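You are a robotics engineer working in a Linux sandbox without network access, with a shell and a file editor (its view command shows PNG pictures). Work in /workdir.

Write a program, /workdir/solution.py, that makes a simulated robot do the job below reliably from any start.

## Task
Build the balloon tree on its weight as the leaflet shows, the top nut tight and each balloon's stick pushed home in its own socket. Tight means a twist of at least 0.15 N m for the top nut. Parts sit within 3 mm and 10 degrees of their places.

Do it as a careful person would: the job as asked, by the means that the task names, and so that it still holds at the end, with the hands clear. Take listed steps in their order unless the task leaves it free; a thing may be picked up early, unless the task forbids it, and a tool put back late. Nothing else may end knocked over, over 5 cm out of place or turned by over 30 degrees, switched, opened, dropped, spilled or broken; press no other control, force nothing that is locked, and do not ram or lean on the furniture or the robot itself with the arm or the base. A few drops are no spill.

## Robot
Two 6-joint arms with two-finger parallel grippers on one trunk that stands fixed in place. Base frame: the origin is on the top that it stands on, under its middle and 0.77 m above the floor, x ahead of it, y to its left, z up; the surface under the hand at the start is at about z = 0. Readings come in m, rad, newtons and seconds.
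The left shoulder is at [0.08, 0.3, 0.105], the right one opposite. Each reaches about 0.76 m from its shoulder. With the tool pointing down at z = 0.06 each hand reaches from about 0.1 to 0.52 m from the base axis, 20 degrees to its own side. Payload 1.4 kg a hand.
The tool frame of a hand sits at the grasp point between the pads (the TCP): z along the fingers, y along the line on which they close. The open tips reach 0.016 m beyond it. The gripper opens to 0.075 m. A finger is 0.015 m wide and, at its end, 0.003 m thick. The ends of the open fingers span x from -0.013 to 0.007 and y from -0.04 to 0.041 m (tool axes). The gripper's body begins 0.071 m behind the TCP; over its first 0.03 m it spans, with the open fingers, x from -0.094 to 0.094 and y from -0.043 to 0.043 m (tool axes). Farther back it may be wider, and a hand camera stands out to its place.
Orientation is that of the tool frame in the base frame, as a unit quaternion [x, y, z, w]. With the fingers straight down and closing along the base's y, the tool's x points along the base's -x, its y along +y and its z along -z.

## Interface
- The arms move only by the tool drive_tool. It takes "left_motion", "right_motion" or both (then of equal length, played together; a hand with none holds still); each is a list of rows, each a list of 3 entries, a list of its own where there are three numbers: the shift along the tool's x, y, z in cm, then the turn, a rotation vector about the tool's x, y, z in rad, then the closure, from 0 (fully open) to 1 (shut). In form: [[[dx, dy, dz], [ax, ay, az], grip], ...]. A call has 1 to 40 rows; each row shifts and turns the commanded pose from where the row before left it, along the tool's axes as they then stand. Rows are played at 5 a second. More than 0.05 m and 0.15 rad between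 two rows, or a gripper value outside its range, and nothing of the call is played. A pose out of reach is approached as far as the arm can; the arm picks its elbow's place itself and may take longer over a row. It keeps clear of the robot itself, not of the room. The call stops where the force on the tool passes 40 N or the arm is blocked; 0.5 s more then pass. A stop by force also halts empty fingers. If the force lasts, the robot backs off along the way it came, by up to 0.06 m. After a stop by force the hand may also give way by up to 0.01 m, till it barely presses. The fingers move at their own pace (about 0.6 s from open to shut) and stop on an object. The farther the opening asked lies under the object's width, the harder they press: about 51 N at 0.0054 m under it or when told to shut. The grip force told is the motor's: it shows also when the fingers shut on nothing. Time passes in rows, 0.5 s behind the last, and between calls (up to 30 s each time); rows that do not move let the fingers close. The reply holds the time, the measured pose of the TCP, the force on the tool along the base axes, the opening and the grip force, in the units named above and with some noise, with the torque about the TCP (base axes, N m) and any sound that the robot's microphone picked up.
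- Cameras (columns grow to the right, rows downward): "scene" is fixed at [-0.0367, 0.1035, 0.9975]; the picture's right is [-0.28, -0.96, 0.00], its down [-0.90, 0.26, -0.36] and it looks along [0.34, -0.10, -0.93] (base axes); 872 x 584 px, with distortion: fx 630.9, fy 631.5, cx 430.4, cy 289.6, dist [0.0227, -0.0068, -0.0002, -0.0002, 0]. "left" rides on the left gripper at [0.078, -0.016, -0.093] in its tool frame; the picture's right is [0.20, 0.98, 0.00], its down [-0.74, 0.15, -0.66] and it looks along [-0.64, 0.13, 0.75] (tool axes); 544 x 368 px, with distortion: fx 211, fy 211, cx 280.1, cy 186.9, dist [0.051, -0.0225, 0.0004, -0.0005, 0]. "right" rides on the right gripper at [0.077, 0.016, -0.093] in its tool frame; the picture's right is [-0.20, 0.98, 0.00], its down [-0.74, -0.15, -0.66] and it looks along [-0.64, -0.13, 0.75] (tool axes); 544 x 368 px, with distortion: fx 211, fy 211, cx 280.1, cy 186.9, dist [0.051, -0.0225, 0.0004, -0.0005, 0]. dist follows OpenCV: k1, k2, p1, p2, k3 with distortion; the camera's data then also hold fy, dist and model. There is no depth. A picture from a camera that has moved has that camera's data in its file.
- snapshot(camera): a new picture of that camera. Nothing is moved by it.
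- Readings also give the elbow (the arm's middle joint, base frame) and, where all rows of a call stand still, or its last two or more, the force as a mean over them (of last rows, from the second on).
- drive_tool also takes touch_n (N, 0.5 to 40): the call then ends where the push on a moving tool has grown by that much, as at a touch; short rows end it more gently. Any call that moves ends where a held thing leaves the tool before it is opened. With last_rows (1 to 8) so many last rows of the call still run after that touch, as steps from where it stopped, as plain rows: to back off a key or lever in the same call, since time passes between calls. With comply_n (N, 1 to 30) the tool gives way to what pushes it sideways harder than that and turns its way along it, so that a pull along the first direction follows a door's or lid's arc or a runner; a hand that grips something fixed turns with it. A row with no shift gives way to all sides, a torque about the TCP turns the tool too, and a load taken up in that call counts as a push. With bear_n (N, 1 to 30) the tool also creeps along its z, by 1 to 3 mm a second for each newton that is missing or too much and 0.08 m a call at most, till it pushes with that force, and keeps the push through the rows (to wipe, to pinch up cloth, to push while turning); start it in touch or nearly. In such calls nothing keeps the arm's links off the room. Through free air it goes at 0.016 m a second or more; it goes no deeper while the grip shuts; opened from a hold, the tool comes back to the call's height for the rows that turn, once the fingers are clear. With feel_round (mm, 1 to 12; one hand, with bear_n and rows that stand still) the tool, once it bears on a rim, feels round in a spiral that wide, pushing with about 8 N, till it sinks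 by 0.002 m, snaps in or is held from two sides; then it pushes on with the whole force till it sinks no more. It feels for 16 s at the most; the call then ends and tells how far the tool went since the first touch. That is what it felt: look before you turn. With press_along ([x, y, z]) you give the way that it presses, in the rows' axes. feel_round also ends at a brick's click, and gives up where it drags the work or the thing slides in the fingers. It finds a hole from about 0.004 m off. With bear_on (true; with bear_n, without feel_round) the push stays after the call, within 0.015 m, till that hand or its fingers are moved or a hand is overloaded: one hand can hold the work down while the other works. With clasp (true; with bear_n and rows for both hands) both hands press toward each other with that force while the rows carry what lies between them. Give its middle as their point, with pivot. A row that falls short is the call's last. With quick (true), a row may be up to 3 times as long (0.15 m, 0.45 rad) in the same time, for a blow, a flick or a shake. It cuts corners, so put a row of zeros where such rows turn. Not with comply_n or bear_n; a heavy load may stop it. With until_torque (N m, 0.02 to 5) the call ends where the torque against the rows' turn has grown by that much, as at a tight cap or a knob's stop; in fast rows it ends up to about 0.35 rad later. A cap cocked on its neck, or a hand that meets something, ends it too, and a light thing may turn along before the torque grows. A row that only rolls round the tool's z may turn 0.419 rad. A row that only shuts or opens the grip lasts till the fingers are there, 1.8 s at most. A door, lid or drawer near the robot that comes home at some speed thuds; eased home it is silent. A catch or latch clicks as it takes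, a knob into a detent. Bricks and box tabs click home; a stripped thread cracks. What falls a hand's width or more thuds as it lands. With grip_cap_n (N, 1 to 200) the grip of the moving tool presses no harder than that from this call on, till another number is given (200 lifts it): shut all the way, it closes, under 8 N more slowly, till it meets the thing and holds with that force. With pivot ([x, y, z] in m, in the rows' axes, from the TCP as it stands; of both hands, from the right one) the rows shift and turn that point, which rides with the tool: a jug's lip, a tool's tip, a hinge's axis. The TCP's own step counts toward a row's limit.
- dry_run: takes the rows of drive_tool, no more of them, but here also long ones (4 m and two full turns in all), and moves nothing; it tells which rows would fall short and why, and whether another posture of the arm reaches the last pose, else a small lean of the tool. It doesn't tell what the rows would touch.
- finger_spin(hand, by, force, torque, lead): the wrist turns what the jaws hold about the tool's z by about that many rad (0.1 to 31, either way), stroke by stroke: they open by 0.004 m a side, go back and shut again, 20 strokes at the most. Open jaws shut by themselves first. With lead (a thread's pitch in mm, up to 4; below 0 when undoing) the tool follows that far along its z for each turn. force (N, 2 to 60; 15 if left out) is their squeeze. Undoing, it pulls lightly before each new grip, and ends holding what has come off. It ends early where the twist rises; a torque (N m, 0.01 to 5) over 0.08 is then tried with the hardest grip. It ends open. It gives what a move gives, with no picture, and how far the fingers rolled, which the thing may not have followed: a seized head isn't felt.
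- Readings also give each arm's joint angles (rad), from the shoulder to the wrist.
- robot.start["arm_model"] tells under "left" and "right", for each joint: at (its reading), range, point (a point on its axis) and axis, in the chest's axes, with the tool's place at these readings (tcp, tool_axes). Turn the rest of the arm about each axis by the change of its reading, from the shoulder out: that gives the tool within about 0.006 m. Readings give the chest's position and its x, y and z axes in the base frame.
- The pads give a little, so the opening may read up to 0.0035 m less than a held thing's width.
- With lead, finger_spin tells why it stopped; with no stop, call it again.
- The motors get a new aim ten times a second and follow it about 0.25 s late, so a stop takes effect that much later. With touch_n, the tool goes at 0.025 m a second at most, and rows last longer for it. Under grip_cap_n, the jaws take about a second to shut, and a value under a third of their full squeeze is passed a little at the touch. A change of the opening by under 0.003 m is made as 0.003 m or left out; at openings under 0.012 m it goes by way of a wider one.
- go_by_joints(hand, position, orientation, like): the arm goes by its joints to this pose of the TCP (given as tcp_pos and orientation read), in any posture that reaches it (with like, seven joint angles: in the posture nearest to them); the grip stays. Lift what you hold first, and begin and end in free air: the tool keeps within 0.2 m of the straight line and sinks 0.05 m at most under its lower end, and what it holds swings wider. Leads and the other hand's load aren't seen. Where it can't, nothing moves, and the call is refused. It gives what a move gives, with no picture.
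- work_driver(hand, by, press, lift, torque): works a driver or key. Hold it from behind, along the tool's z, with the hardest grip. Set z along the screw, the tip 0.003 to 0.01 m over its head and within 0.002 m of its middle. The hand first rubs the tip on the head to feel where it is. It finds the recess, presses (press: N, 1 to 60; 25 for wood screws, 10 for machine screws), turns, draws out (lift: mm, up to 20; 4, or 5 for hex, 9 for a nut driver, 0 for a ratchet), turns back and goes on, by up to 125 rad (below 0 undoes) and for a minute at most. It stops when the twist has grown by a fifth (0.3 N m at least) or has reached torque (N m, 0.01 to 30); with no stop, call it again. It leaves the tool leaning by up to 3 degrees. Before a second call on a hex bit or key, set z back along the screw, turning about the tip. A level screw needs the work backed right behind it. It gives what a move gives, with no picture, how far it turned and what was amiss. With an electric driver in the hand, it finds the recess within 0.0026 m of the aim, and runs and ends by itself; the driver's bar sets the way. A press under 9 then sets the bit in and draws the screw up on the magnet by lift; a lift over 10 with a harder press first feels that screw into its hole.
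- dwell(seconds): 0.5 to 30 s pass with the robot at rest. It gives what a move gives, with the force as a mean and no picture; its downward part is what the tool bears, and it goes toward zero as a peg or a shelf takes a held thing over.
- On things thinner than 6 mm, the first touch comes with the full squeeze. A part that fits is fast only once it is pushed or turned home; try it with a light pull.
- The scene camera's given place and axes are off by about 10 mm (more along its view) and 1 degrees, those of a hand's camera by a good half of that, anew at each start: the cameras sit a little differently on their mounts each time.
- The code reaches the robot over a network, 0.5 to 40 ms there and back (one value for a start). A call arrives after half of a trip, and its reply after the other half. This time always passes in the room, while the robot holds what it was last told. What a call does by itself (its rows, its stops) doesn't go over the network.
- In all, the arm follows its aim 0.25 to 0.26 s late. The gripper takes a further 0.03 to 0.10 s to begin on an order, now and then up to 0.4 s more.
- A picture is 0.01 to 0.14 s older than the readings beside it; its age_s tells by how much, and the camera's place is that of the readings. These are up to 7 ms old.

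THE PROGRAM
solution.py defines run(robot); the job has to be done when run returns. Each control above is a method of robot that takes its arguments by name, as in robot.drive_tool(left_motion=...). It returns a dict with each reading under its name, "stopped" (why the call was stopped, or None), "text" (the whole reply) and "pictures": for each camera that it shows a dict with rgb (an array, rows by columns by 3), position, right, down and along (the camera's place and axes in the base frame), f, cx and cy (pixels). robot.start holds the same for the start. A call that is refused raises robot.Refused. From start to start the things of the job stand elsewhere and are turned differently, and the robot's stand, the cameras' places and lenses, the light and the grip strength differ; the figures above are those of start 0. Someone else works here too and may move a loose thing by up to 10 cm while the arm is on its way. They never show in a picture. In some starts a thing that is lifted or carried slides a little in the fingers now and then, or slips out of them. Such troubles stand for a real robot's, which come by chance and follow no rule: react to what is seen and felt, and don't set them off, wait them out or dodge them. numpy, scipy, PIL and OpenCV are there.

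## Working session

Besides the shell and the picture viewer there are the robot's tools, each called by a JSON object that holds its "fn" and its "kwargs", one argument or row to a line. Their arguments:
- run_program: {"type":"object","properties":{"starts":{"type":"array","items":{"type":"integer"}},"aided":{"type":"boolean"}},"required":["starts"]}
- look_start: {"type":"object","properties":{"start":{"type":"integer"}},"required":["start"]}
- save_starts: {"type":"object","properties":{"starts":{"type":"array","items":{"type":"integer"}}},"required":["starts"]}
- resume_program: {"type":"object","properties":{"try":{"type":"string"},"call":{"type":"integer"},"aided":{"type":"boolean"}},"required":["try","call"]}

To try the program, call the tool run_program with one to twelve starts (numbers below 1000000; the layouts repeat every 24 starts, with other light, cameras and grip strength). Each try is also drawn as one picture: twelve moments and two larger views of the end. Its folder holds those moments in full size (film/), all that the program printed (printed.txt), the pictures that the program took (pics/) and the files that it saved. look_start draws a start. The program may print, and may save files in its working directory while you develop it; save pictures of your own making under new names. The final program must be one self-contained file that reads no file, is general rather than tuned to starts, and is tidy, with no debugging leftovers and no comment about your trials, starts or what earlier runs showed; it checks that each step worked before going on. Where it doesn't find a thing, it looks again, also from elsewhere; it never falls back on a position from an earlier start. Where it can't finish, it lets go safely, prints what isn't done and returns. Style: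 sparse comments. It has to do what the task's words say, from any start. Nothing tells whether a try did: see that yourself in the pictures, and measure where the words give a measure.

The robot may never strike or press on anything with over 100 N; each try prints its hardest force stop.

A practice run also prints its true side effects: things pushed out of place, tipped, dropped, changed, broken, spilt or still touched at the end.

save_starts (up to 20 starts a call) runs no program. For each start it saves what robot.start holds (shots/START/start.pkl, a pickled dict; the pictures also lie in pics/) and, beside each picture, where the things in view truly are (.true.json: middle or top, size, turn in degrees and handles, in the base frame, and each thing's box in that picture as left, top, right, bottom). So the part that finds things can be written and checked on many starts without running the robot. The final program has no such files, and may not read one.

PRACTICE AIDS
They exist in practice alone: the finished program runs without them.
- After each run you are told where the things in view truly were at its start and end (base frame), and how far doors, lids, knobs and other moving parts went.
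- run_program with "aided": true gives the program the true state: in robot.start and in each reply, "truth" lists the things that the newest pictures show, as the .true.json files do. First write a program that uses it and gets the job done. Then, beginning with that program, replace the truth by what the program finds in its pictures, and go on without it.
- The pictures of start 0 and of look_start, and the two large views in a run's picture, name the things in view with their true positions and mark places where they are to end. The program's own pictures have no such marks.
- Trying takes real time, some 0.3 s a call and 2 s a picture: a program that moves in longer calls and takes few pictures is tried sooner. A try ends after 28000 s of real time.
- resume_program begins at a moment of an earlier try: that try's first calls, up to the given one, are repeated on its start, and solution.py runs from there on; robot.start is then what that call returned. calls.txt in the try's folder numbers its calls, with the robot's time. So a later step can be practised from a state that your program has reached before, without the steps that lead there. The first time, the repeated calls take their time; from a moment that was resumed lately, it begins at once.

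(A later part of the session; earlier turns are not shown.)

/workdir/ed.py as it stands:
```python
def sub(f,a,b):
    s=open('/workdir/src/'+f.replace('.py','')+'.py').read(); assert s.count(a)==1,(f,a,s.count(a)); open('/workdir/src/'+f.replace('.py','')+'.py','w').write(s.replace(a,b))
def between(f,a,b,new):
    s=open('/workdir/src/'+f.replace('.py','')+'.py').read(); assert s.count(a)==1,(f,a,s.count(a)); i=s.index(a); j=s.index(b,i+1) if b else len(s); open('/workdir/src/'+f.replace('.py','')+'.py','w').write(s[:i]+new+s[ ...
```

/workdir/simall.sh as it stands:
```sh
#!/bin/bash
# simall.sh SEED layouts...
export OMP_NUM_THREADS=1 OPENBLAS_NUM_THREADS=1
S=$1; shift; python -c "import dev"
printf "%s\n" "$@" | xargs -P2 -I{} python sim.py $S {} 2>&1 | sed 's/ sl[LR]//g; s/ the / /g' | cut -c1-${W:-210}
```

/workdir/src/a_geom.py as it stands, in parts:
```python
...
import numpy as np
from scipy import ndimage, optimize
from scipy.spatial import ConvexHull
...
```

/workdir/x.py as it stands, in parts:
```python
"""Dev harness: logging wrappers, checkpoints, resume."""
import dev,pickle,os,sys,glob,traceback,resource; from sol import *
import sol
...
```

```bash
cd /workdir && sed -n 28,200p src/a_geom.py; cat src/b0_paint.py src/b1_shape.py src/c_models.py
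```

```text
def axis_turn(k, a):
    a = np.asarray(a, float)
    R = np.zeros(a.shape + (3, 3))
    i, j = (k + 1) % 3, (k + 2) % 3
    R[..., k, k] = 1
    R[..., i, i] = R[..., j, j] = np.cos(a)
    R[..., j, i] = np.sin(a)
    R[..., i, j] = -R[..., j, i]
    return R


def rx(a):
    return axis_turn(0, a)


def ry(a):
    return axis_turn(1, a)


def rz(a):
    return axis_turn(2, a)


def rexp(v):
    return cv2.Rodrigues(np.asarray(v, float).reshape(3, 1))[0]


def rlog(R):
    return Rotation.from_matrix(R).as_rotvec()


def pose(R=None, p=(0, 0, 0)):
    R = np.eye(3) if R is None else np.asarray(R, float)
    p = np.asarray(p, float)
    T = np.zeros(np.broadcast_shapes(R.shape[:-2], p.shape[:-1]) + (4, 4))
    T[..., :3, :3], T[..., :3, 3], T[..., 3, 3] = R, p, 1
    return T


def inv(T):
    Rt = np.swapaxes(T[..., :3, :3], -1, -2)
    return pose(Rt, -(Rt @ T[..., :3, 3:])[..., 0])


def apply(T, P):
    return np.asarray(P, float) @ np.swapaxes(T[..., :3, :3], -1, -2) + (
        T[..., None, :3, 3] if T.ndim > 2 else T[:3, 3])


def shifted(T, d):
    return pose(None, d) @ T


def twist(x):
    return pose(rexp(x[3:]), x[:3])


def untwist(T):
    return np.r_[T[:3, 3], rlog(T[:3, :3])]


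def frame(z, x):
    z = unit(z)
    y = unit(np.cross(z, x))
    return np.stack([np.cross(y, z), y, np.broadcast_to(z, y.shape)], -1)


def swing(a, b):
    """The shortest rotation that takes direction a to direction b."""
    n = np.cross(unit(a), unit(b))
    return rexp(unit(n) * np.arctan2(norm(n), unit(a) @ unit(b)))


def angle(a, b):
    return np.arccos(np.clip(np.sum(unit(a) * unit(b), -1), -1, 1))


def heading(v):
    return np.arctan2(v[..., 1], v[..., 0])


def blend(A, B, s):
    w = rlog(A[:3, :3].T @ B[:3, :3])
    return pose(A[:3, :3] @ rexp(w * s), A[:3, 3] + s * (B[:3, 3] - A[:3, 3]))


# ---------------------------------------------------------------- arm kinematics

BASE = np.array([0.06, -0.3, 0.105])
UPPER, FOREARM, WRIST = 0.264, np.array([-0.06, 0, 0.245]), 0.074
TCP = np.array([0.044, 0, 0.1663])
Q_LOW = np.array([-2.583, -1.536, 0.035, -1.536, 0.035, -2.059])
Q_HIGH = np.array([3.019, 2.059, 3.054, 1.536, 3.107, 2.059])
MIRROR = np.diag([1., -1, 1, 1])


def mirrored(hand, T):
    return MIRROR @ T @ MIRROR if hand == 'left' else T


def links(hand, q):
    """Frames of the six links; the last one is the tool's."""
    q = np.asarray(q, float)
    R1 = rz(q[..., 0])
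    R2 = R1 @ ry(q[..., 1])
    R3 = R2 @ ry(q[..., 2])
    R4 = R3 @ ry(q[..., 3])
    R5 = R4 @ rx(q[..., 4] - PI / 2)
    R6 = R5 @ rz(q[..., 5])
    p2 = BASE + 0.02 * R1[..., 0]
    p3 = p2 + UPPER * R2[..., 2]
    p4 = p3 + R3 @ FOREARM
    p5 = p4 + WRIST * R4[..., 2]
    chain = zip((R1, R2, R3, R4, R5, R6), (BASE, p2, p3, p4, p5, p5 + R6 @ TCP))
    return [mirrored(hand, pose(R, p)) for R, p in chain]


def fk(hand, q):
    return links(hand, q)[5]


def ik(hand, T):
    """Joint angles for tool poses, and whether these lie within the arm's length."""
    T = mirrored(hand, T)
    R = T[..., :3, :3]
    w = T[..., :3, 3] - R @ TCP - BASE
    q1 = heading(w)
    L = rz(-q1) @ R
    side = -np.arcsin(np.clip(L[..., 1, 2], -1, 1))
    pitch = wrap(np.arctan2(L[..., 0, 2], L[..., 2, 2]) - 2) + 2
    M = rx(-side) @ ry(-pitch) @ L
    q6 = np.arctan2(M[..., 1, 0], M[..., 0, 0])
    r = np.hypot(w[..., 0], w[..., 1]) - 0.02 - WRIST * np.sin(pitch)
    z = w[..., 2] - WRIST * np.cos(pitch)
    fore = norm(FOREARM)
    c = (r * r + z * z - UPPER ** 2 - fore ** 2) / (2 * UPPER * fore)
    bend = np.arccos(np.clip(c, -1, 1))
    q2 = np.arctan2(r, z) - np.arctan2(fore * np.sin(bend), UPPER + fore * np.cos(bend))
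    q3 = bend + np.arctan2(-FOREARM[0], FOREARM[2])
    q = np.stack([q1, q2, q3, pitch - q2 - q3, side + PI / 2, q6], -1)
    return q, np.abs(c) < 1


def jacobian(hand, q):
    """Shift and turn of the tool (base axes) for each joint."""
    T = fk(hand, np.vstack([q, q + 1e-5 * np.eye(6)]))
    turn = Rotation.from_matrix(T[1:, :3, :3] @ T[0, :3, :3].T).as_rotvec()
    return np.hstack([T[1:, :3, 3] - T[0, :3, 3], turn]).T / 1e-5


# ---------------------------------------------------------------- colours

PAINTS = ['wood', 'grey', 'navy', 'white', 'gold', 'red', 'rose', 'pink', 'purple', 'teal', 'plain', 'any']
BOARD_TINT = np.array([0.98, 1, 1.07])


def paint_table():
    """For each paint, how well each of 32 x 32 x 32 colours suits it."""
    c = (np.indices((32, 32, 32)).reshape(3, -1).T + 0.5) / 32
    h, s, v = cv2.cvtColor(c[None].astype(np.float32), cv2.COLOR_RGB2HSV)[0].T

    def band(x, lo, hi=9, soft=0.1):
        return np.clip((x - lo) / soft + 0.5, 0, 1) * np.clip((hi - x) / soft + 0.5, 0, 1)

    def hue(lo, hi):
        return band(wrap(h - (lo + hi) / 2, 360), (lo - hi) / 2, (hi - lo) / 2, 7)

    gold = hue(14, 66) * band(s, 0.74 - 0.035 * np.clip(h - 39, 0, 12)) * band(v, 0.05)
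    warm = hue(10, 70) * band(s, 0.07, 0.36, 0.08)
    return np.stack([
        hue(16, 48) * band(s, 0.24) * band(v, 0.25) * (1 - gold),
        band(s * v, -1, 0.1, 0.04) * band(s, -1, 0.45, 0.3) * band(v, -1, 0.56) * (1 - 0.6 * warm * band(v, 0.27)),
        hue(208, 258) * band(s, 0.28) * band(v, -1, 0.62) + 0.4 * band(v, -1, 0.1, 0.05),
        band(s, -1, 0.25) * band(v, 0.53) + 0.7 * warm * band(v, 0.24, 0.53),
        gold,
        hue(350, 370) * band(s, 0.8 - 0.4 * v, 9, 0.15),
        hue(322, 358) * band(s, 0.13, 0.66),
        hue(324, 370) * band(s, 0.15) * band(v, 0.25),
        hue(256, 324) * band(s, 0.25) + 0.6 * hue(324, 340) * band(s, 0.6),
        hue(140, 202) * band(s, 0.3),
        band(s, -1, 0.36) * band(v, 0.06),
        np.full_like(h, 0.5)]).clip(0, 1).astype(np.float32)


PAINT_TABLE = paint_table()
PAINT = dict(zip(PAINTS, PAINT_TABLE))
GROUND = np.minimum(PAINT['wood'] + PAINT['grey'] + PAINT['navy'], 1)


def colour_code(rgb):
    c = np.clip(rgb * 32, 0, 31).astype(np.int16)
    return c[..., 0] * 1024 + c[..., 1] * 32 + c[..., 2]


# ---------------------------------------------------------------- solid models

FAR, CELL = 0.075, 0.003


def circle(radius, z, n=24):
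    a = (np.arange(n) + 0.5) * 2 * PI / n
    return np.c_[radius * np.cos(a), radius * np.sin(a), np.full(n, z)]


def drum(r0, z0, r1, z1, n=24):
    return np.vstack([circle(r0, z0, n), circle(r1, z1, n)])


def brick(x, y, z):
    return np.array([[a, b, c] for a in x for b in y for c in z], float)


def square(half, z):
    return circle(half * np.sqrt(2), z, 4)


def spread_out(points, n):
    chosen, far = [], norm(points - points.mean(0))
    for _ in range(min(n, len(points))):
        chosen.append(points[far.argmax()])
        far = np.minimum(far if len(chosen) > 1 else 9, norm(points - chosen[-1]))
    return chosen


def entry(planes, eye, D):
    """How far along each ray, in lengths of it, a convex solid begins."""
    rate = D @ planes[:, :3].T
    s = -(planes[:, :3] @ eye + planes[:, 3]) / np.where(np.abs(rate) < 1e-12, 1e-12, rate)
    enter, leave = np.maximum(np.where(rate < 0, s, 0).max(1), 0), np.where(rate >= 0, s, np.inf).min(1)
    return np.where(enter < leave, enter, np.inf)


class Shape:
    """A union of convex solids, with sample points on every edge that a picture can show."""

    def __init__(self, step):
        self.step, self.solids, self.paints, self.rows, self.probes = step, [], [], [], []

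    def edge(self, a, b, n1, n2, sharp, paint, slop):
        length = norm(b - a)
        n = max(1, int(round(length / self.step)))
        for s in (np.arange(n) + 0.5) / n:
            self.rows.append(np.r_[a + s * (b - a), (b - a) / length, n1, n2,
                                   sharp, PAINTS.index(paint), slop, length / n])

    def probe(self, points, normal, paint):
        """Points at which a picture should show the paint."""
        self.probes += [np.r_[p, normal, PAINTS.index(paint)] for p in points]
        return self

    def solid(self, points, paint=None, slop=1e-4, creases=True, at=np.eye(4), probes=12):
        points = apply(at, points)
        hull = ConvexHull(points)
        planes = hull.equations[np.unique(hull.equations.round(5), axis=0, return_index=True)[1]]
        corners = points[hull.vertices]
        middle = (corners.min(0) + corners.max(0)) / 2
        self.solids.append((planes, middle, norm(corners - middle).max(), corners))
        self.paints.append(PAINTS.index(paint or 'any'))
        for p in spread_out(corners, probes if paint else 0):
            inward = unit(corners.mean(0) - p)
            self.probe([p + inward * (0.002 + 2 * slop)], -inward, paint)
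        for i, others in enumerate(hull.neighbors if paint else []):
            for k, j in enumerate(others):
                n1, n2 = hull.equations[i, :3], hull.equations[j, :3]
                if j > i and n1 @ n2 < 0.99999:
                    a, b = points[np.delete(hull.simplices[i], k)]
                    self.edge(a, b, n1, n2, creases and n1 @ n2 < 0.6, paint, slop)
        return self

    def outline(self, points, normal, paint, closed=True, slop=1e-4, at=np.eye(4)):
        """A hole's rim or a printed line; the paint lies to the right, seen against the normal."""
        points, normal = apply(at, points), at[:3, :3] @ normal
        ends = np.roll(points, -1, 0) if closed else points[1:]
        for a, b in zip(points, ends):
            self.edge(a, b, normal, normal, 2, paint, slop)
        return self

    def done(self, fold=1):
        """fold: how many times the shape repeats round its z axis (0 if it is round)."""
        self.fold, self.probes, self.field = fold, np.array(self.probes), None
        rows = np.array(self.rows).reshape(-1, 16)
        touched = sum((rows[:, :3] @ s[0][:, :3].T + s[0][:, 3]).max(1) < 1e-5 for s in self.solids)
        rows = rows[touched < 2]
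        self.P, self.T, self.N1, self.N2 = (rows[:, k:k + 3] for k in (0, 3, 6, 9))
        self.sharp, self.paint = rows[:, 12].astype(int), rows[:, 13].astype(int)
        self.slop, self.length = rows[:, 14], rows[:, 15]
        self.corners = np.vstack([s[3] for s in self.solids])
        self.middle = (self.corners.min(0) + self.corners.max(0)) / 2
        self.radius = norm(self.corners - self.middle).max()
        self.low, self.high = self.corners.min(0) - FAR, self.corners.max(0) + FAR
        return self

    def contour(self, eye):
        """Edge samples that face the eye, and for each the side on which its paint lies."""
        to_eye = unit(eye - self.P)
        f1, f2 = np.sum(self.N1 * to_eye, 1), np.sum(self.N2 * to_eye, 1)
        rim = (f1 > 0) != (f2 > 0)
        crease = (self.sharp > 0) & (np.minimum(f1, f2) > 0.12)
        i = np.flatnonzero(rim | crease)
        outward = np.where(self.sharp[i, None] == 2, np.cross(self.N1[i], self.T[i]),
                           self.N1[i] + self.N2[i])
        return i, outward, rim[i] | (self.sharp[i] == 2)

    def hides(self, eye, P, grow=-2e-4):
        """Whether the lines from the eye to the points pass through the shape."""
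        hit = np.zeros(len(P), bool)
        D = P - eye
        DD = np.sum(D * D, 1)

        def passing(middle, radius):
            s = np.clip(D @ (middle - eye) / DD, 0, 1)
            return norm(eye + s[:, None] * D - middle) < radius + max(grow, 0)

        if not passing(self.middle, self.radius).any():
            return hit
        for planes, middle, radius, _ in self.solids:
            i = np.flatnonzero(passing(middle, radius) & ~hit)
            if len(i):
                hit[i] = entry(planes - [0, 0, 0, grow], eye, D[i]) < 1
        return hit

    def paint_along(self, eye, D):
        """The paint that each ray from the eye meets first, or -1."""
        entries = np.array([entry(planes, eye, D) for planes, *_ in self.solids])
        return np.where(entries.min(0) < np.inf, np.take(self.paints, entries.argmin(0)), -1)

    def depth(self, P):
        return np.min([(P @ planes[:, :3].T + planes[:, 3]).max(-1) for planes, *_ in self.solids], 0)

    def distance(self, P):
        """Distance of points from the shape: hardly ever too large, and cut off at FAR."""
        d = np.full(len(P), FAR)
        near = np.flatnonzero(((P > self.low) & (P < self.high)).all(1))
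        if sum(len(s[0]) for s in self.solids) < 45:
            d[near] = self.depth(P[near])
        elif len(near):
            if self.field is None:
                axes = [np.arange(a, b + CELL, CELL) for a, b in zip(self.low, self.high)]
                self.field = np.array([self.depth(sheet) for sheet in np.stack(np.meshgrid(*axes, indexing='ij'), -1)])
            d[near] = ndimage.map_coordinates(self.field, (P[near] - self.low).T / CELL, order=1, mode='nearest')
        return np.minimum(d, FAR)


def ring_probes(shape, x, y):
    for s in np.linspace(-0.9, 0.9, 6):
        for k in (1, -1):
            shape.probe([[k * (x + 0.02), s * y, 0], [s * x, k * (y + 0.02), 0]], EZ, 'wood')


def slab_shape(x, y, z):
    s = Shape(0.008).solid(brick((-x, x), (-y, y), (0, z)), 'grey', probes=0)
    s.probe(brick(np.linspace(-1, 1, 6) * (x - 0.008), np.linspace(-1, 1, 6) * (y - 0.008), [z]), EZ, 'grey')
    ring_probes(s, x, y)
    return s.done(2)


def leaflet_shape():
    side = ((-0.0965, 0), (0.054, 0.265), (0.057, 0.265), (-0.0935, 0))
    s = Shape(0.008).solid([[x, y, z] for x in (-0.21, 0.21) for y, z in side], 'white', 1e-3, False, probes=0)
    s.solid([[x, y, z] for x in (-0.2, 0.2) for y, z in ((-0.09, 0), (0.0965, 0), (0.056, 0.26))])
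    for x in np.linspace(-0.2, 0.2, 9):
        s.probe([[x, -0.0965 + 0.568 * z, z] for z in (0.006, 0.02, 0.06)], -EY, 'white')
        s.probe([[x, -0.105, 0], [x, -0.125, 0]], EZ, 'wood')
    s.probe(brick((-0.24, -0.222, 0.222, 0.24), (-0.09, -0.07), [0]), EZ, 'wood')
    return s.done(1)


DECK, SHOULDER, ROD_TOP = 0.035, 0.116, 0.1276
BOW_HOLE = np.array([0, -0.048, DECK])


def weight_shape():
    s = Shape(0.005).solid(brick((-0.065, 0.065), (-0.07, 0.07), (0, DECK)), 'navy', probes=0)
    for x, side in ((0.0438, 1), (0.0565, -1), (-0.0438, -1), (-0.0565, 1)):
        s.outline([[x, -side * 0.07, DECK], [x, side * 0.07, DECK]], EZ, 'gold', False)
    rows = np.linspace(-0.062, 0.062, 7)
    s.probe(brick((-0.034, -0.015, 0.015, 0.034), rows, [DECK]), EZ, 'navy')
    s.probe(brick((-0.05, 0.05), rows, [DECK]), EZ, 'gold')
    ring_probes(s, 0.065, 0.07)
    s.step = 0.002
    s.outline(circle(0.0035, 0, 12)[::-1] + BOW_HOLE, EZ, 'any')
    s.solid(np.vstack([square(0.0049, DECK - 0.001), square(0.0049, SHOULDER)]), 'any', probes=0)
    return s.solid(drum(0.004, SHOULDER - 0.001, 0.004, ROD_TOP, 12), 'any', 3e-4, probes=0).done(1)


SLEEVE, HUB, NUT = 0.0233, 0.0177, 0.034


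def sleeve_shape():
    s = Shape(0.002).solid(drum(0.011, -SLEEVE / 2, 0.011, SLEEVE / 2), 'gold', probes=24)
    for turn in (0, PI):
        s.outline(circle(0.0075, SLEEVE / 2), EZ, 'gold', at=pose(rx(turn)))
    return s.done(0)


def socket_poses(azimuths, tilt, radius, z):
    return [pose(rz(np.radians(a))) @ pose(ry(np.radians(tilt)), [radius, 0, z]) for a in azimuths]


SOCKETS = {'hub4': socket_poses((45, 135, 225, 315), 50, 0.03175, 0.0216),
           'hub2': socket_poses((0, 180), 32, 0.0314, 0.0208)}


def hub_shape(sockets):
    s = Shape(0.002).solid(drum(0.014, 0, 0.014, HUB), 'white')
    s.outline(square(0.00515, HUB), EZ, 'white')
    s.outline(square(0.00515, 0), EZ, 'white', at=pose(rx(PI)))
    for at in sockets:
        s.solid(drum(0.0071, -0.021, 0.0071, 0, 16), 'white', at=at, probes=10)
        s.outline(circle(0.0033, 0, 12), EZ, 'white', at=at)
    return s.done(len(sockets))


def nut_shape():
    s = Shape(0.002).solid(drum(0.0127, -NUT / 2, 0.0127, NUT / 2), 'rose', 2e-4, probes=24)
    s.outline(circle(0.0032, NUT / 2, 12), EZ, 'rose')
    return s.outline(circle(0.0042, NUT / 2, 12), EZ, 'rose', at=pose(rx(PI))).done(0)


PEG = 0.0125


def bow_shape():
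    s = Shape(0.002).solid(np.vstack([square(0.014, 0), square(0.014, 0.0015)]), 'plain', probes=0)
    s.probe(brick(*[np.linspace(-0.011, 0.011, 4)] * 2, [0]), -EZ, 'white')
    s.solid(drum(0.003, -PEG, 0.003, 0.001, 12), 'plain', probes=0).probe([[0, 0, -0.011], [0, 0, -0.006]], -EZ, 'white')
    rings = ((0.015, 0.002), (0.02, 0.005), (0.019, 0.01), (0.0145, 0.019), (0.0065, 0.026))
    return s.solid(np.vstack([circle(r, z, 16) for r, z in rings]), 'red', 15e-4, False, probes=30).done(4)


def peg_shape():
    s = Shape(0.001).solid(np.vstack([square(0.014, 0), square(0.014, 0.0015)]))
    return s.solid(drum(0.003, -PEG, 0.003, 0.001, 12), 'plain', creases=False).done(0)


HEART = np.array([[0, 69], [13, 80], [36, 103], [40.5, 112], [41, 124], [34, 133], [21, 138.5], [7, 134], [0, 122]]) / 1000
BELLY = {'pink': 0.108, 'purple': 0.108, 'teal': 0.105, 'star': 0.093}
STICK = 0.0525


def inflated(seam, apex):
    rings = [np.insert(apex + (np.array(seam) - apex) * np.cos(a), 1, 0.016 * np.sin(a), axis=1)
             for a in np.radians([0, 30, -30, 60, -60, 85, -85])]
    return np.vstack(rings)


def balloon_shape(kind):
    s = Shape(0.002)
    s.solid(np.vstack([circle(0.0018, 0, 12), drum(0.003, 0.001, 0.003, STICK + 0.001, 12)]), 'white', 1e-4, False, probes=0)
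    s.solid(np.vstack([circle(0.003, STICK, 12), drum(0.008, 0.061, 0.008, 0.07, 12)]), 'white', 3e-4, False, probes=0)
    s.probe(brick([0], [0], np.linspace(0.024, 0.064, 14)), 0 * EZ, 'white')
    s.step, apex = 0.004, np.array([0, BELLY[kind]])
    if kind == 'teal':
        lobes = [circle(0.04, 0, 20)[:, :2] + apex]
    elif kind == 'star':
        a = np.arange(10) * PI / 5
        rim = np.c_[np.sin(a), np.cos(a)] * np.tile([0.0415, 0.0258], 5)[:, None] + apex
        lobes = [[rim[k - 1], rim[k], rim[k + 1], apex] for k in range(0, 10, 2)]
    else:
        lobes = [HEART, HEART * [-1, 1]]
    for seam in lobes:
        s.solid(inflated(seam, apex), 'gold' if kind == 'star' else kind, 1e-3, False, probes=40 // len(lobes))
    return s.done(2)


def finger_shape():
    """The finger on the tool's +y side, with its pad in the plane y = 0."""
    cuts = [np.array([[xp, 0, z], [xp, yp, z], [xm, 0, z], [xm, ym, z]]) / 1000 for z, xp, yp, xm, ym in (
        (15, 6, 2.8, -4.4, 2.8), (12, 6.8, 2.8, -7.6, 3), (-3, 6.8, 4.8, -20, 4), (-22, 6.8, 10.5, -33, 5),
        (-46, 6.8, 21, -50, 8), (-52, 9, 22, -92, 10), (-63, 13, 24, -92, 12))]
    s = Shape(0.003)
    for k in range(4):
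        s.solid(np.vstack(cuts[k:k + 2]), 'grey', 15e-5, False)
    return s.solid(np.vstack(cuts[4:])).done()


def limb(*solids):
    s = Shape(1)
    for points in solids:
        s.solid(points)
    return s.done()


def axle(radius, half, centre=(0, 0, 0)):
    return apply(pose(rx(PI / 2), centre), drum(radius, -half, radius, half, 8))


BALLOONS = tuple(BELLY)
SHAPES = {'weight': weight_shape(), 'block': slab_shape(0.115, 0.125, 0.022), 'board': slab_shape(0.085, 0.115, 0.018),
          'leaflet': leaflet_shape(), 'sleeve': sleeve_shape(), 'nut': nut_shape(), 'bow': bow_shape(), 'peg': peg_shape(),
          **{kind: hub_shape(at) for kind, at in SOCKETS.items()}, **{kind: balloon_shape(kind) for kind in BALLOONS}}
FINGER = finger_shape()
PALM = limb(brick((-0.094, 0.012), (-0.048, 0.048), (-0.09, -0.063)))
LINKS = [limb(drum(0.05, -0.105, 0.05, -0.04, 8), axle(0.042, 0.05, (0.02, 0, 0))),
         limb(brick((-0.03, 0.03), (-0.036, 0.036), (0, 0.264)), axle(0.04, 0.048, (0, 0, 0.264))),
         limb(brick((-0.09, 0.03), (-0.048, 0.048), (-0.03, 0.06)), brick((-0.087, -0.033), (-0.03, 0.03), (0.05, 0.245))),
         limb(axle(0.032, 0.036), brick((-0.092, -0.03), (-0.031, 0.031), (0, 0.105))),
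         limb(drum(0.032, -0.03, 0.032, 0.04, 8)),
         limb(drum(0.032, -0.13, 0.032, -0.08, 8) - [0.044, 0, 0], brick((-0.02, 0.1), (-0.022, 0.022), (-0.135, -0.09)))]
```

```bash
cd /workdir && export OMP_NUM_THREADS=1 OPENBLAS_NUM_THREADS=1 && python - <<'E'
from ed import *
sub('a_geom',"from scipy import ndimage, optimize","from scipy import ndimage")
E
sed -i 's/^import dev,pickle,os,sys,glob,traceback,resource; from sol import \*/import dev,pickle,os,sys,glob,traceback,resource,time; from sol import */' x.py; (time ./simall.sh 3 2 5 9 12 17 20) 2>&1 | tail -20
```

```text
2  [252  28  -9 boR huL huR nuR puR stL h puR teL piR h h piR h h teL |  cpu36
5  [300  80  -15 boR huL huL nuL puL stL h h puR teL h piR h piR h h teL |  cpu48
9  [240 -80  -15 boR huR huR nuR puL h puL h h stL piR piR teL h h teL |  cpu44
12  [220 -40  -0 boR huL huR nuR puR h stR h puR h piR teL piR h h teL |  cpu39
17  [240  20  0 boR huL h huL nuR puR stL h puR piR h teL h piR h teL |  cpu42
20  [220 -20  -15 boR huR huR nuR puR stL h h puL piR h teL h piR h teL |  cpu51

real	2m19.963s
user	4m19.970s
sys	0m2.322s
```

```bash
cd /workdir && cat src/d_sight.py src/e_world.py
```

```text
# ---------------------------------------------------------------- pictures

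HANDS = ('left', 'right')


def camera_pose(picture):
    return pose(frame(picture['along'], picture['right']), picture['position'])


class Shot:
    """One picture; C is the camera's pose and bodies are the (shape, pose) pairs of the robot."""

    def __init__(self, camera, picture, stance):
        self.camera, self.stance = camera, stance
        self.rgb = np.ascontiguousarray(picture['rgb'][..., :3], np.uint8)
        self.gain, self.codes = np.float32([1, 1, 1]) / 255, None
        self.f = np.array([picture['f'], picture.get('fy', picture['f'])])
        self.centre = np.array([picture['cx'], picture['cy']])
        self.k = np.array(picture.get('dist', np.zeros(5)), float)
        self.size = np.array(self.rgb.shape[1::-1])
        self.C, self.bodies = camera_pose(picture), []
        self.slack = np.zeros(12)

    def project(self, P):
        """Pixels, depths and whether the points lie within the picture."""
        Q = (P - self.C[:3, 3]) @ self.C[:3, :3]
        depth = np.maximum(Q[..., 2], 1e-4)
        x, y = Q[..., 0] / depth, Q[..., 1] / depth
        r2 = x * x + y * y
        r = np.minimum(r2, 2.8)
        k1, k2, p1, p2, k3 = self.k
        scale = 1 + r * (k1 + r * (k2 + r * k3))
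        uv = np.stack([x * scale + 2 * p1 * x * y + p2 * (r + 2 * x * x),
                       y * scale + 2 * p2 * x * y + p1 * (r + 2 * y * y)], -1) * self.f + self.centre
        return uv, depth, (depth > 0.015) & (r2 < 2.8) & ((uv > 2) & (uv < self.size - 3)).all(-1)

    def colours(self, uv):
        flat = np.clip(uv, -9, 9999).reshape(-1, 2).astype(np.float32)
        rows = np.zeros((len(flat) // 1024 + 1, 1024, 2), np.float32)
        rows.reshape(-1, 2)[:len(flat)] = flat
        out = cv2.remap(self.rgb, rows, None, cv2.INTER_LINEAR, borderMode=cv2.BORDER_REPLICATE)
        return out.reshape(-1, 3)[:len(flat)].reshape(uv.shape[:-1] + (3,)) * self.gain

    def blank(self, bodies, afresh=False):
        """Mark the pixels that the bodies cover as telling nothing."""
        if afresh or self.codes is None:
            self.codes = colour_code(self.rgb * self.gain)
            bodies = self.bodies + bodies
        for shape, T in bodies:
            for *_, corners in shape.solids:
                uv, depth, _ = self.project(apply(T, corners))
                if depth.min() > 0.01:
                    hull = cv2.convexHull(np.clip(uv, -5000, 5000).round().astype(np.int32))
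                    cv2.fillConvexPoly(self.codes, hull, -1)
                    cv2.polylines(self.codes, [hull], True, -1, 3)

    def look_up(self, P):
        """Colour codes at the points; -1 where they can't be seen."""
        uv, _, inside = self.project(P)
        u, v = np.moveaxis((uv * inside[..., None] + 0.5).astype(np.int32), -1, 0)
        return np.where(inside, self.codes[v, u], -1)

    def hidden(self, P, bodies):
        out = np.zeros(len(P), bool)
        for shape, T in bodies:
            R, p = T[:3, :3], T[:3, 3]
            i = np.flatnonzero(~out)
            out[i] = shape.hides((self.C[:3, 3] - p) @ R, (P[i] - p) @ R)
        return out

    def in_front(self, shape, T, bodies):
        """Those bodies that might hide part of the shape."""
        if not bodies:
            return []
        eye = self.C[:3, 3]
        to = apply(T, shape.middle) - eye
        others = np.array([apply(B, s.middle) for s, B in bodies]) - eye
        radii = np.array([s.radius for s, _ in bodies])
        spread = np.arcsin(np.minimum(radii / norm(others), 1)) + np.arcsin(min(shape.radius / norm(to), 1))
        near = ((angle(others, to) < spread) | (norm(others) < radii)) & (norm(others) - radii < norm(to) + shape.radius)
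        return [b for b, k in zip(bodies, near) if k]


class Edges:
    """The visible edges of one shape in one shot, and where the picture has them."""

    def __init__(self, shot, shape, T, bodies, spacing=2.5):
        self.shot, self.shape = shot, shape
        eye = (shot.C[:3, 3] - T[:3, 3]) @ T[:3, :3]
        i, outward, rim = shape.contour(eye)
        P = apply(T, shape.P[i])
        uv, depth, inside = shot.project(P)
        along = shot.project(P + shape.T[i] @ T[:3, :3].T * 1e-4)[0] - uv
        pixels = norm(along) * 1e4 * shape.length[i]
        keep = inside & (np.diff(np.r_[0, np.cumsum(np.minimum(pixels / spacing, 1)) // 1]) > 0)
        keep[keep] = ~shape.hides(eye, shape.P[i[keep]])
        keep[keep] = ~shot.hidden(P[keep], shot.in_front(shape, T, bodies))
        self.i, self.rim = i[keep], rim[keep]
        aside = shot.project(P[keep] + outward[keep] @ T[:3, :3].T * 1e-4)[0] - uv[keep]
        self.side = np.sign(along[keep, 0] * aside[:, 1] - along[keep, 1] * aside[:, 0] + 1e-12)
        self.count = len(self.i)

    def place(self, T):
        """Project the samples; W tells how far each moves across its edge for a twist of the shape."""
        shot, shape = self.shot, self.shape
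        P = apply(T, shape.P[self.i])
        moved, depth, _ = shot.project(P + 1e-5 * np.vstack([np.zeros(3), np.eye(3)])[:, None])
        self.uv, self.scale = moved[0], shot.f[0] / depth[0]
        J = (moved[1:] - moved[0]) * 1e5
        along = unit(np.einsum('nk,knc->nc', shape.T[self.i] @ T[:3, :3].T, J))
        self.normal = np.c_[-along[:, 1], along[:, 0]] * self.side[:, None]
        g = np.einsum('knc,nc->nk', J, self.normal)
        self.W = np.hstack([g, np.cross(P, g)])
        arms = P - np.average(P, 0, shape.slop[self.i] ** 2)
        self.bent = np.cross(arms, g) / np.sqrt(np.average(norm(arms) ** 2, 0, shape.slop[self.i] ** 2) + 1e-6)

    def search(self, reach):
        """Look across each edge, up to reach pixels, for the step in colour that suits it best."""
        shape, n = self.shape, self.count
        reach = np.clip(reach + 2 * shape.slop[self.i] * self.scale, 2, 40)
        step = np.maximum(reach / 16, 0.5)
        half = int(np.ceil((reach / step).max())) + 6
        t = np.arange(-half, half + 1) * step[:, None]
        line = self.uv[:, None] + t[..., None] * self.normal[:, None]
        beside = self.normal[:, None, ::-1] * [0.9, -0.9]
        rgb = self.shot.colours(np.stack([line - beside, line, line + beside])).mean(0)
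        paint = PAINT_TABLE[shape.paint[self.i, None], colour_code(rgb)]
        slope = np.sqrt(np.sum((rgb[:, 2:] - rgb[:, :-2]) ** 2, -1))
        slope = (slope[:, :-2] + 2 * slope[:, 1:-1] + slope[:, 2:]) / 4
        a, b, c = slope[:, 3:-5], slope[:, 4:-4], slope[:, 5:-3]
        sums = np.cumsum(np.c_[np.zeros(n), paint], 1)
        mean = (sums[:, 4:] - sums[:, :-4]) / 4
        inner, outer = mean[:, :-9], mean[:, 9:]
        suits = np.where(self.rim[:, None], (0.15 + inner) * (1.1 - 0.7 * outer), 0.1 + 0.4 * (inner + outer))
        t = t[:, 6:-6]
        score = ((b >= a) & (b > c)) * b * b / (b * b + 0.05 ** 2) * suits * np.exp(-2 * (t / reach[:, None]) ** 2)
        score[np.abs(t) > reach[:, None]] = 0
        k = (np.arange(n), score.argmax(1))
        a, b, c = a[k], b[k], c[k]
        self.r = t[k] + step * np.clip((a - c) / np.minimum(2 * (a - 2 * b + c), -1e-9), -0.5, 0.5)
        self.strength = b * b / (b * b + 0.05 ** 2) * np.minimum(suits[k] / 0.5, 1) * (score[k] > 0)
        self.trust = self.strength * score[k] / (score.sum(1) + 1e-9)
        self.sigma = np.sqrt(0.45 ** 2 + (shape.slop[self.i] * self.scale) ** 2 + (0.1 * reach) ** 2)

    def equations(self, wobble=8e-5):
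        """Normal equations for a twist of the shape, allowing for bloom and for model error."""
        w = self.trust / self.sigma ** 2 / (1 + (self.r / (1.5 * self.sigma)) ** 2) ** 1.5
        w *= min(1, (60 / max(self.trust.sum(), 1)) ** 0.5) * 0.6
        slop = np.maximum(0.8 * self.shape.slop[self.i, None], wobble)
        J = np.c_[self.W, self.rim * (0.3 + 0.3 * self.shape.slop[self.i] * self.scale), self.W[:, :3] * slop, self.bent * slop]
        H, b = J.T @ (J * w[:, None]), J.T @ (w * self.r)
        K = H[:6, 6:] @ np.linalg.inv(H[6:, 6:] + np.eye(7))
        return H[:6, :6] - K @ H[6:, :6], b[:6] - K @ b[6:]

    def agreement(self):
        """The share of the edges that the picture bears out."""
        return np.sum(self.strength * np.exp(-0.25 * (self.r / self.sigma) ** 2)) / max(self.count, 1)


def adjoint(T):
    """Maps a twist in the axes of T to a twist about the base's origin."""
    R, p = T[:3, :3], T[:3, 3]
    return np.block([[R, np.cross(p, R.T).T], [np.zeros((3, 3)), R]])


# ---------------------------------------------------------------- estimate of robot and things

LINK_MASS = ((0, (0, 0, 0)), (1.3, (0, 0, 0.14)), (1.0, (-0.055, 0, 0.125)), (0.45, (-0.05, 0, 0.05)),
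             (0.35, (0, 0, 0.005)), (0.65, (-0.035, 0, -0.08)))
JOINT_AXIS = (2, 1, 1, 1, 0, 2)
FLEX = np.array([0.0006, 0.0014, 0.005, 0.014, 0.013])
BACKLASH = np.array([0.0036, 0.0006, 0.0005, 0.0007, 0.0017, 0.002])


def read_joints(hand, reading):
    """The joint angles, made finer by the reading of the tool's pose."""
    q = np.delete(reading[hand + '_joint angles'], 2)
    T = fk(hand, q)
    R = Rotation.from_quat(reading[hand + '_orientation']).as_matrix()
    weight = np.repeat([7.0, 1.0], 3)
    J = jacobian(hand, q) * weight[:, None]
    miss = np.r_[reading[hand + '_tcp_pos'] - T[:3, 3], rlog(R @ T[:3, :3].T)] * weight
    return q + np.linalg.solve(J.T @ J + np.eye(6), J.T @ miss)


def joint_twists(hand, frames):
    axes = np.array([F[:3, k] for F, k in zip(frames, JOINT_AXIS)])
    if hand == 'left':
        axes *= np.array([-1, 1, 1, 1, -1, -1])[:, None]
    points = np.array([F[:3, 3] for F in frames[:5] + frames[4:5]])
    return np.vstack([np.cross(points, axes).T, axes.T])


def gravity_torque(hand, q):
    frames = links(hand, q)
    loads = [np.r_[0, 0, -9.81 * m, np.cross(apply(F, c), [0, 0, -9.81 * m])] for F, (m, c) in zip(frames, LINK_MASS)]
    return np.sum(np.cumsum(loads[::-1], 0)[::-1] * joint_twists(hand, frames).T, 1)


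def finger_poses(tool, gap):
    return [tool @ side @ pose(None, [0, gap / 2, 0]) for side in (np.eye(4), MIRROR)]


class Stance:
    """One arm's readings: joint angles, the way each joint last went, and the opening."""

    def __init__(self, hand, q, way, gap):
        self.q, self.way, self.gap = np.array(q), np.array(way), gap
        self.terms = np.hstack([np.eye(6), np.eye(6), np.diag(gravity_torque(hand, q))[:, 1:], -np.diag(way)])


class Thing:
    def __init__(self, kind, T, at):
        self.kind, self.shape, self.T, self.at = kind, SHAPES[kind], T, at
        self.parent, self.seen, self.agreement, self.worth, self.sure = None, 0, 0, 0, False


class World:
    """A Gaussian estimate of the arms' errors, the cameras' places and the things' poses."""

    DRIFT = 0.001
    PLAY = 0.0006

    def __init__(self, start):
        self.cov, self.things = np.zeros((0, 0)), []
        self.mount, self.mount_at, self.error, self.error_at, self.foot, self.foot_at = {}, {}, {}, {}, {}, {}
        for hand in HANDS:
            tool = pose(Rotation.from_quat(start[hand + '_orientation']).as_matrix(), start[hand + '_tcp_pos'])
            self.mount[hand] = inv(tool) @ camera_pose(start['pictures'][hand])
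            self.mount_at[hand] = self.grow([0.004, 0.004, 0.007] + [0.008] * 3)
            self.error[hand] = np.r_[np.zeros(12), FLEX, BACKLASH]
            self.error_at[hand] = self.grow(np.r_[0.013, 0.009, 0.009, [0.038] * 3, [0] * 6, 0.7 * FLEX, 0.4 * BACKLASH])
            self.foot[hand] = links(hand, np.zeros(6))[0] @ pose(ry(-0.019))
            self.foot_at[hand] = self.grow([0.012, 0.004, 0.004, 0.005, 0.012, 0.002])
        self.mount['scene'] = camera_pose(start['pictures']['scene'])
        self.mount_at['scene'] = self.grow([0.01, 0.01, 0.02] + [0.02] * 3)
        # The errors go together so that the fingertips lie within some millimetres of their readings.
        frames = self.frames({hand: Stance(hand, read_joints(hand, start), np.zeros(6), 0) for hand in HANDS})
        J = np.vstack([(adjoint(inv(frames[hand][0][-1])) @ frames[hand][1])[:3, :-12] for hand in HANDS])
        self.cov -= self.cov @ J.T @ np.linalg.solve(J @ self.cov @ J.T + 0.004 ** 2 * np.eye(6), J @ self.cov)

    def grow(self, sigma):
        n = len(self.cov)
        self.cov = np.pad(self.cov, (0, len(sigma)))
        self.cov[n:, n:] = np.diag(np.square(sigma))
        return slice(n, len(self.cov))

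    def add(self, kind, T, sigma):
        self.things.append(Thing(kind, T, self.grow(sigma)))
        return self.things[-1]

    def reset(self, thing, parent, T, cov):
        """Forget what was known of the thing's pose."""
        thing.parent, thing.T = parent, T
        self.cov[thing.at, :] = self.cov[:, thing.at] = 0
        self.cov[thing.at, thing.at] = cov

    def loosen(self, thing, cov):
        self.cov[thing.at, thing.at] += cov

    def wander(self, hand, distance):
        """The part of an arm's error that no model catches changes as the posture does."""
        keep, at = np.exp(-distance ** 2), np.arange(6, 12) + self.error_at[hand].start
        self.error[hand][6:12] *= keep
        self.cov[at] *= keep
        self.cov[:, at] *= keep
        self.cov[at, at] += self.DRIFT ** 2 * (1 - keep ** 2)

    def stand(self, hand):
        """Takes poses from the arm's own frame to where they truly are."""
        return self.foot[hand] @ mirrored(hand, pose(None, -BASE))

    def true_q(self, hand, stance):
        return stance.q + stance.terms @ self.error[hand]

    def frames(self, stances, slack=np.zeros(12)):
        """Link frames of both arms, and how the tools move with the unknowns (the last 12 are play)."""
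        out = {None: ([np.eye(4)], np.zeros((6, len(self.cov) + 12)))}
        for k, hand in enumerate(HANDS):
            frames = list(self.stand(hand) @ links(hand, self.true_q(hand, stances[hand]) + slack[6 * k:6 * k + 6]))
            A = np.zeros((6, len(self.cov) + 12))
            A[:, self.foot_at[hand]] = adjoint(self.foot[hand])
            J = joint_twists(hand, frames)
            A[:, self.error_at[hand]] = J @ stances[hand].terms
            A[:, len(self.cov) + 6 * k:][:, :6] = J
            out[hand] = frames, A
        return out

    def locate(self, thing, frames):
        if isinstance(thing.parent, Thing):
            P, A = self.locate(thing.parent, frames)
        else:
            P, A = frames[thing.parent][0][-1], frames[thing.parent][1]
        T, A = P @ thing.T, A.copy()
        A[:, thing.at] += adjoint(T)
        return T, A

    def attach(self, thing, parent, stances):
        """Let the thing ride on a hand or on another thing from now on (None: it stays put)."""
        frames, n = self.frames(stances), len(self.cov)
        T, before = self.locate(thing, frames)
        thing.parent, thing.T = parent, np.eye(4)
        thing.T = inv(self.locate(thing, frames)[0]) @ T
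        F = np.eye(n)
        F[thing.at] += (adjoint(inv(T)) @ (before - self.locate(thing, frames)[1]))[:, :n]
        self.cov = F @ self.cov @ F.T

    def aim(self, shot):
        frames = self.frames(shot.stance, shot.slack)
        (*_, tool), A = frames[shot.camera if shot.camera in HANDS else None]
        shot.C, A = tool @ self.mount[shot.camera], A.copy()
        A[:, self.mount_at[shot.camera]] += adjoint(shot.C)
        shot.bodies, shot.fingers = [], []
        for hand in HANDS:
            arm = frames[hand][0]
            pads = finger_poses(arm[5], shot.stance[hand].gap)
            shot.bodies += [(FINGER, T) for T in pads] + [(PALM, arm[5])]
            shot.bodies += list(zip(LINKS, arm))[:5 if hand == shot.camera else 6]
            if hand == shot.camera:
                shot.fingers = pads
        return frames, A

    def memo(self):
        return self.cov.copy(), dict(self.mount), dict(self.error), dict(self.foot), [thing.T for thing in self.things]

    def recall(self, memo):
        self.cov, self.mount, self.error, self.foot = (part.copy() for part in memo[:4])
        for thing, T in zip(self.things, memo[4]):
            thing.T = T

    def nudge(self, dx):
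        for camera, at in self.mount_at.items():
            self.mount[camera] = self.mount[camera] @ twist(dx[at])
        for hand, at in self.error_at.items():
            self.error[hand] = self.error[hand] + dx[at]
            self.foot[hand] = self.foot[hand] @ twist(dx[self.foot_at[hand]])
        for thing in self.things:
            thing.T = thing.T @ twist(dx[thing.at])

    def absorb(self, shots, things, play=PLAY, rounds=7, fingers=False, reach=36):
        """Fit the estimate to the edges of the things in the shots."""
        n = len(self.cov)
        x, cov, play_cov = np.zeros(n), self.cov, np.eye(12) * play ** 2
        edges, first = {}, {}
        for shot in shots:
            shot.slack = np.zeros(12)
        for turn in range(rounds):
            H, b, backs = np.zeros((n, n)), np.zeros(n), []
            for shot in shots:
                frames, camera = self.aim(shot)
                placed = {thing: self.locate(thing, frames) for thing in self.things}
                targets = [(thing, thing.shape) + placed[thing] for thing in things]
                if fingers:
                    targets += [(k, FINGER, T, frames[shot.camera][1]) for k, T in enumerate(shot.fingers)]
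                Hs, bs = np.zeros((n + 12, n + 12)), np.zeros(n + 12)
                for key, shape, T, A in targets:
                    if turn % 3 == 0:
                        bodies = shot.bodies + [(other.shape, at[0]) for other, at in placed.items()]
                        edges[shot, key] = Edges(shot, shape, T, [body for body in bodies if body[1] is not T])
                    e = edges[shot, key]
                    if e.count < 6:
                        continue
                    A = A - camera
                    e.place(T)
                    if (shot, key) not in first:
                        first[shot, key] = A[:, :n] @ self.cov @ A[:, :n].T + A[:, n:] @ play_cov @ A[:, n:].T
                    spread = np.sqrt(np.sum(e.W @ first[shot, key] * e.W, 1))
                    e.search(1.5 + np.minimum(3 * spread, reach) * max(0, 1 - turn / (rounds - 1.5)) ** 2)
                    H6, b6 = e.equations()
                    Hs += A.T @ H6 @ A
                    bs += A.T @ b6
                K = np.linalg.inv(Hs[n:, n:] + np.eye(12) / play ** 2)
                rest = bs[n:] - shot.slack / play ** 2
                H += Hs[:n, :n] - Hs[:n, n:] @ K @ Hs[n:, :n]
                b += bs[:n] - Hs[:n, n:] @ K @ rest
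                backs.append((K @ rest, K @ Hs[n:, :n]))
            cov = np.linalg.solve(np.eye(n) + self.cov @ H, self.cov)
            dx = cov @ (b + H @ x) - x
            x += dx
            self.nudge(dx)
            for shot, (own, linked) in zip(shots, backs):
                shot.slack = shot.slack + own - linked @ dx
        self.cov = (cov + cov.T) / 2
        for shot in shots:
            self.aim(shot)
        return {key: e for key, e in edges.items() if e.count >= 6}
```

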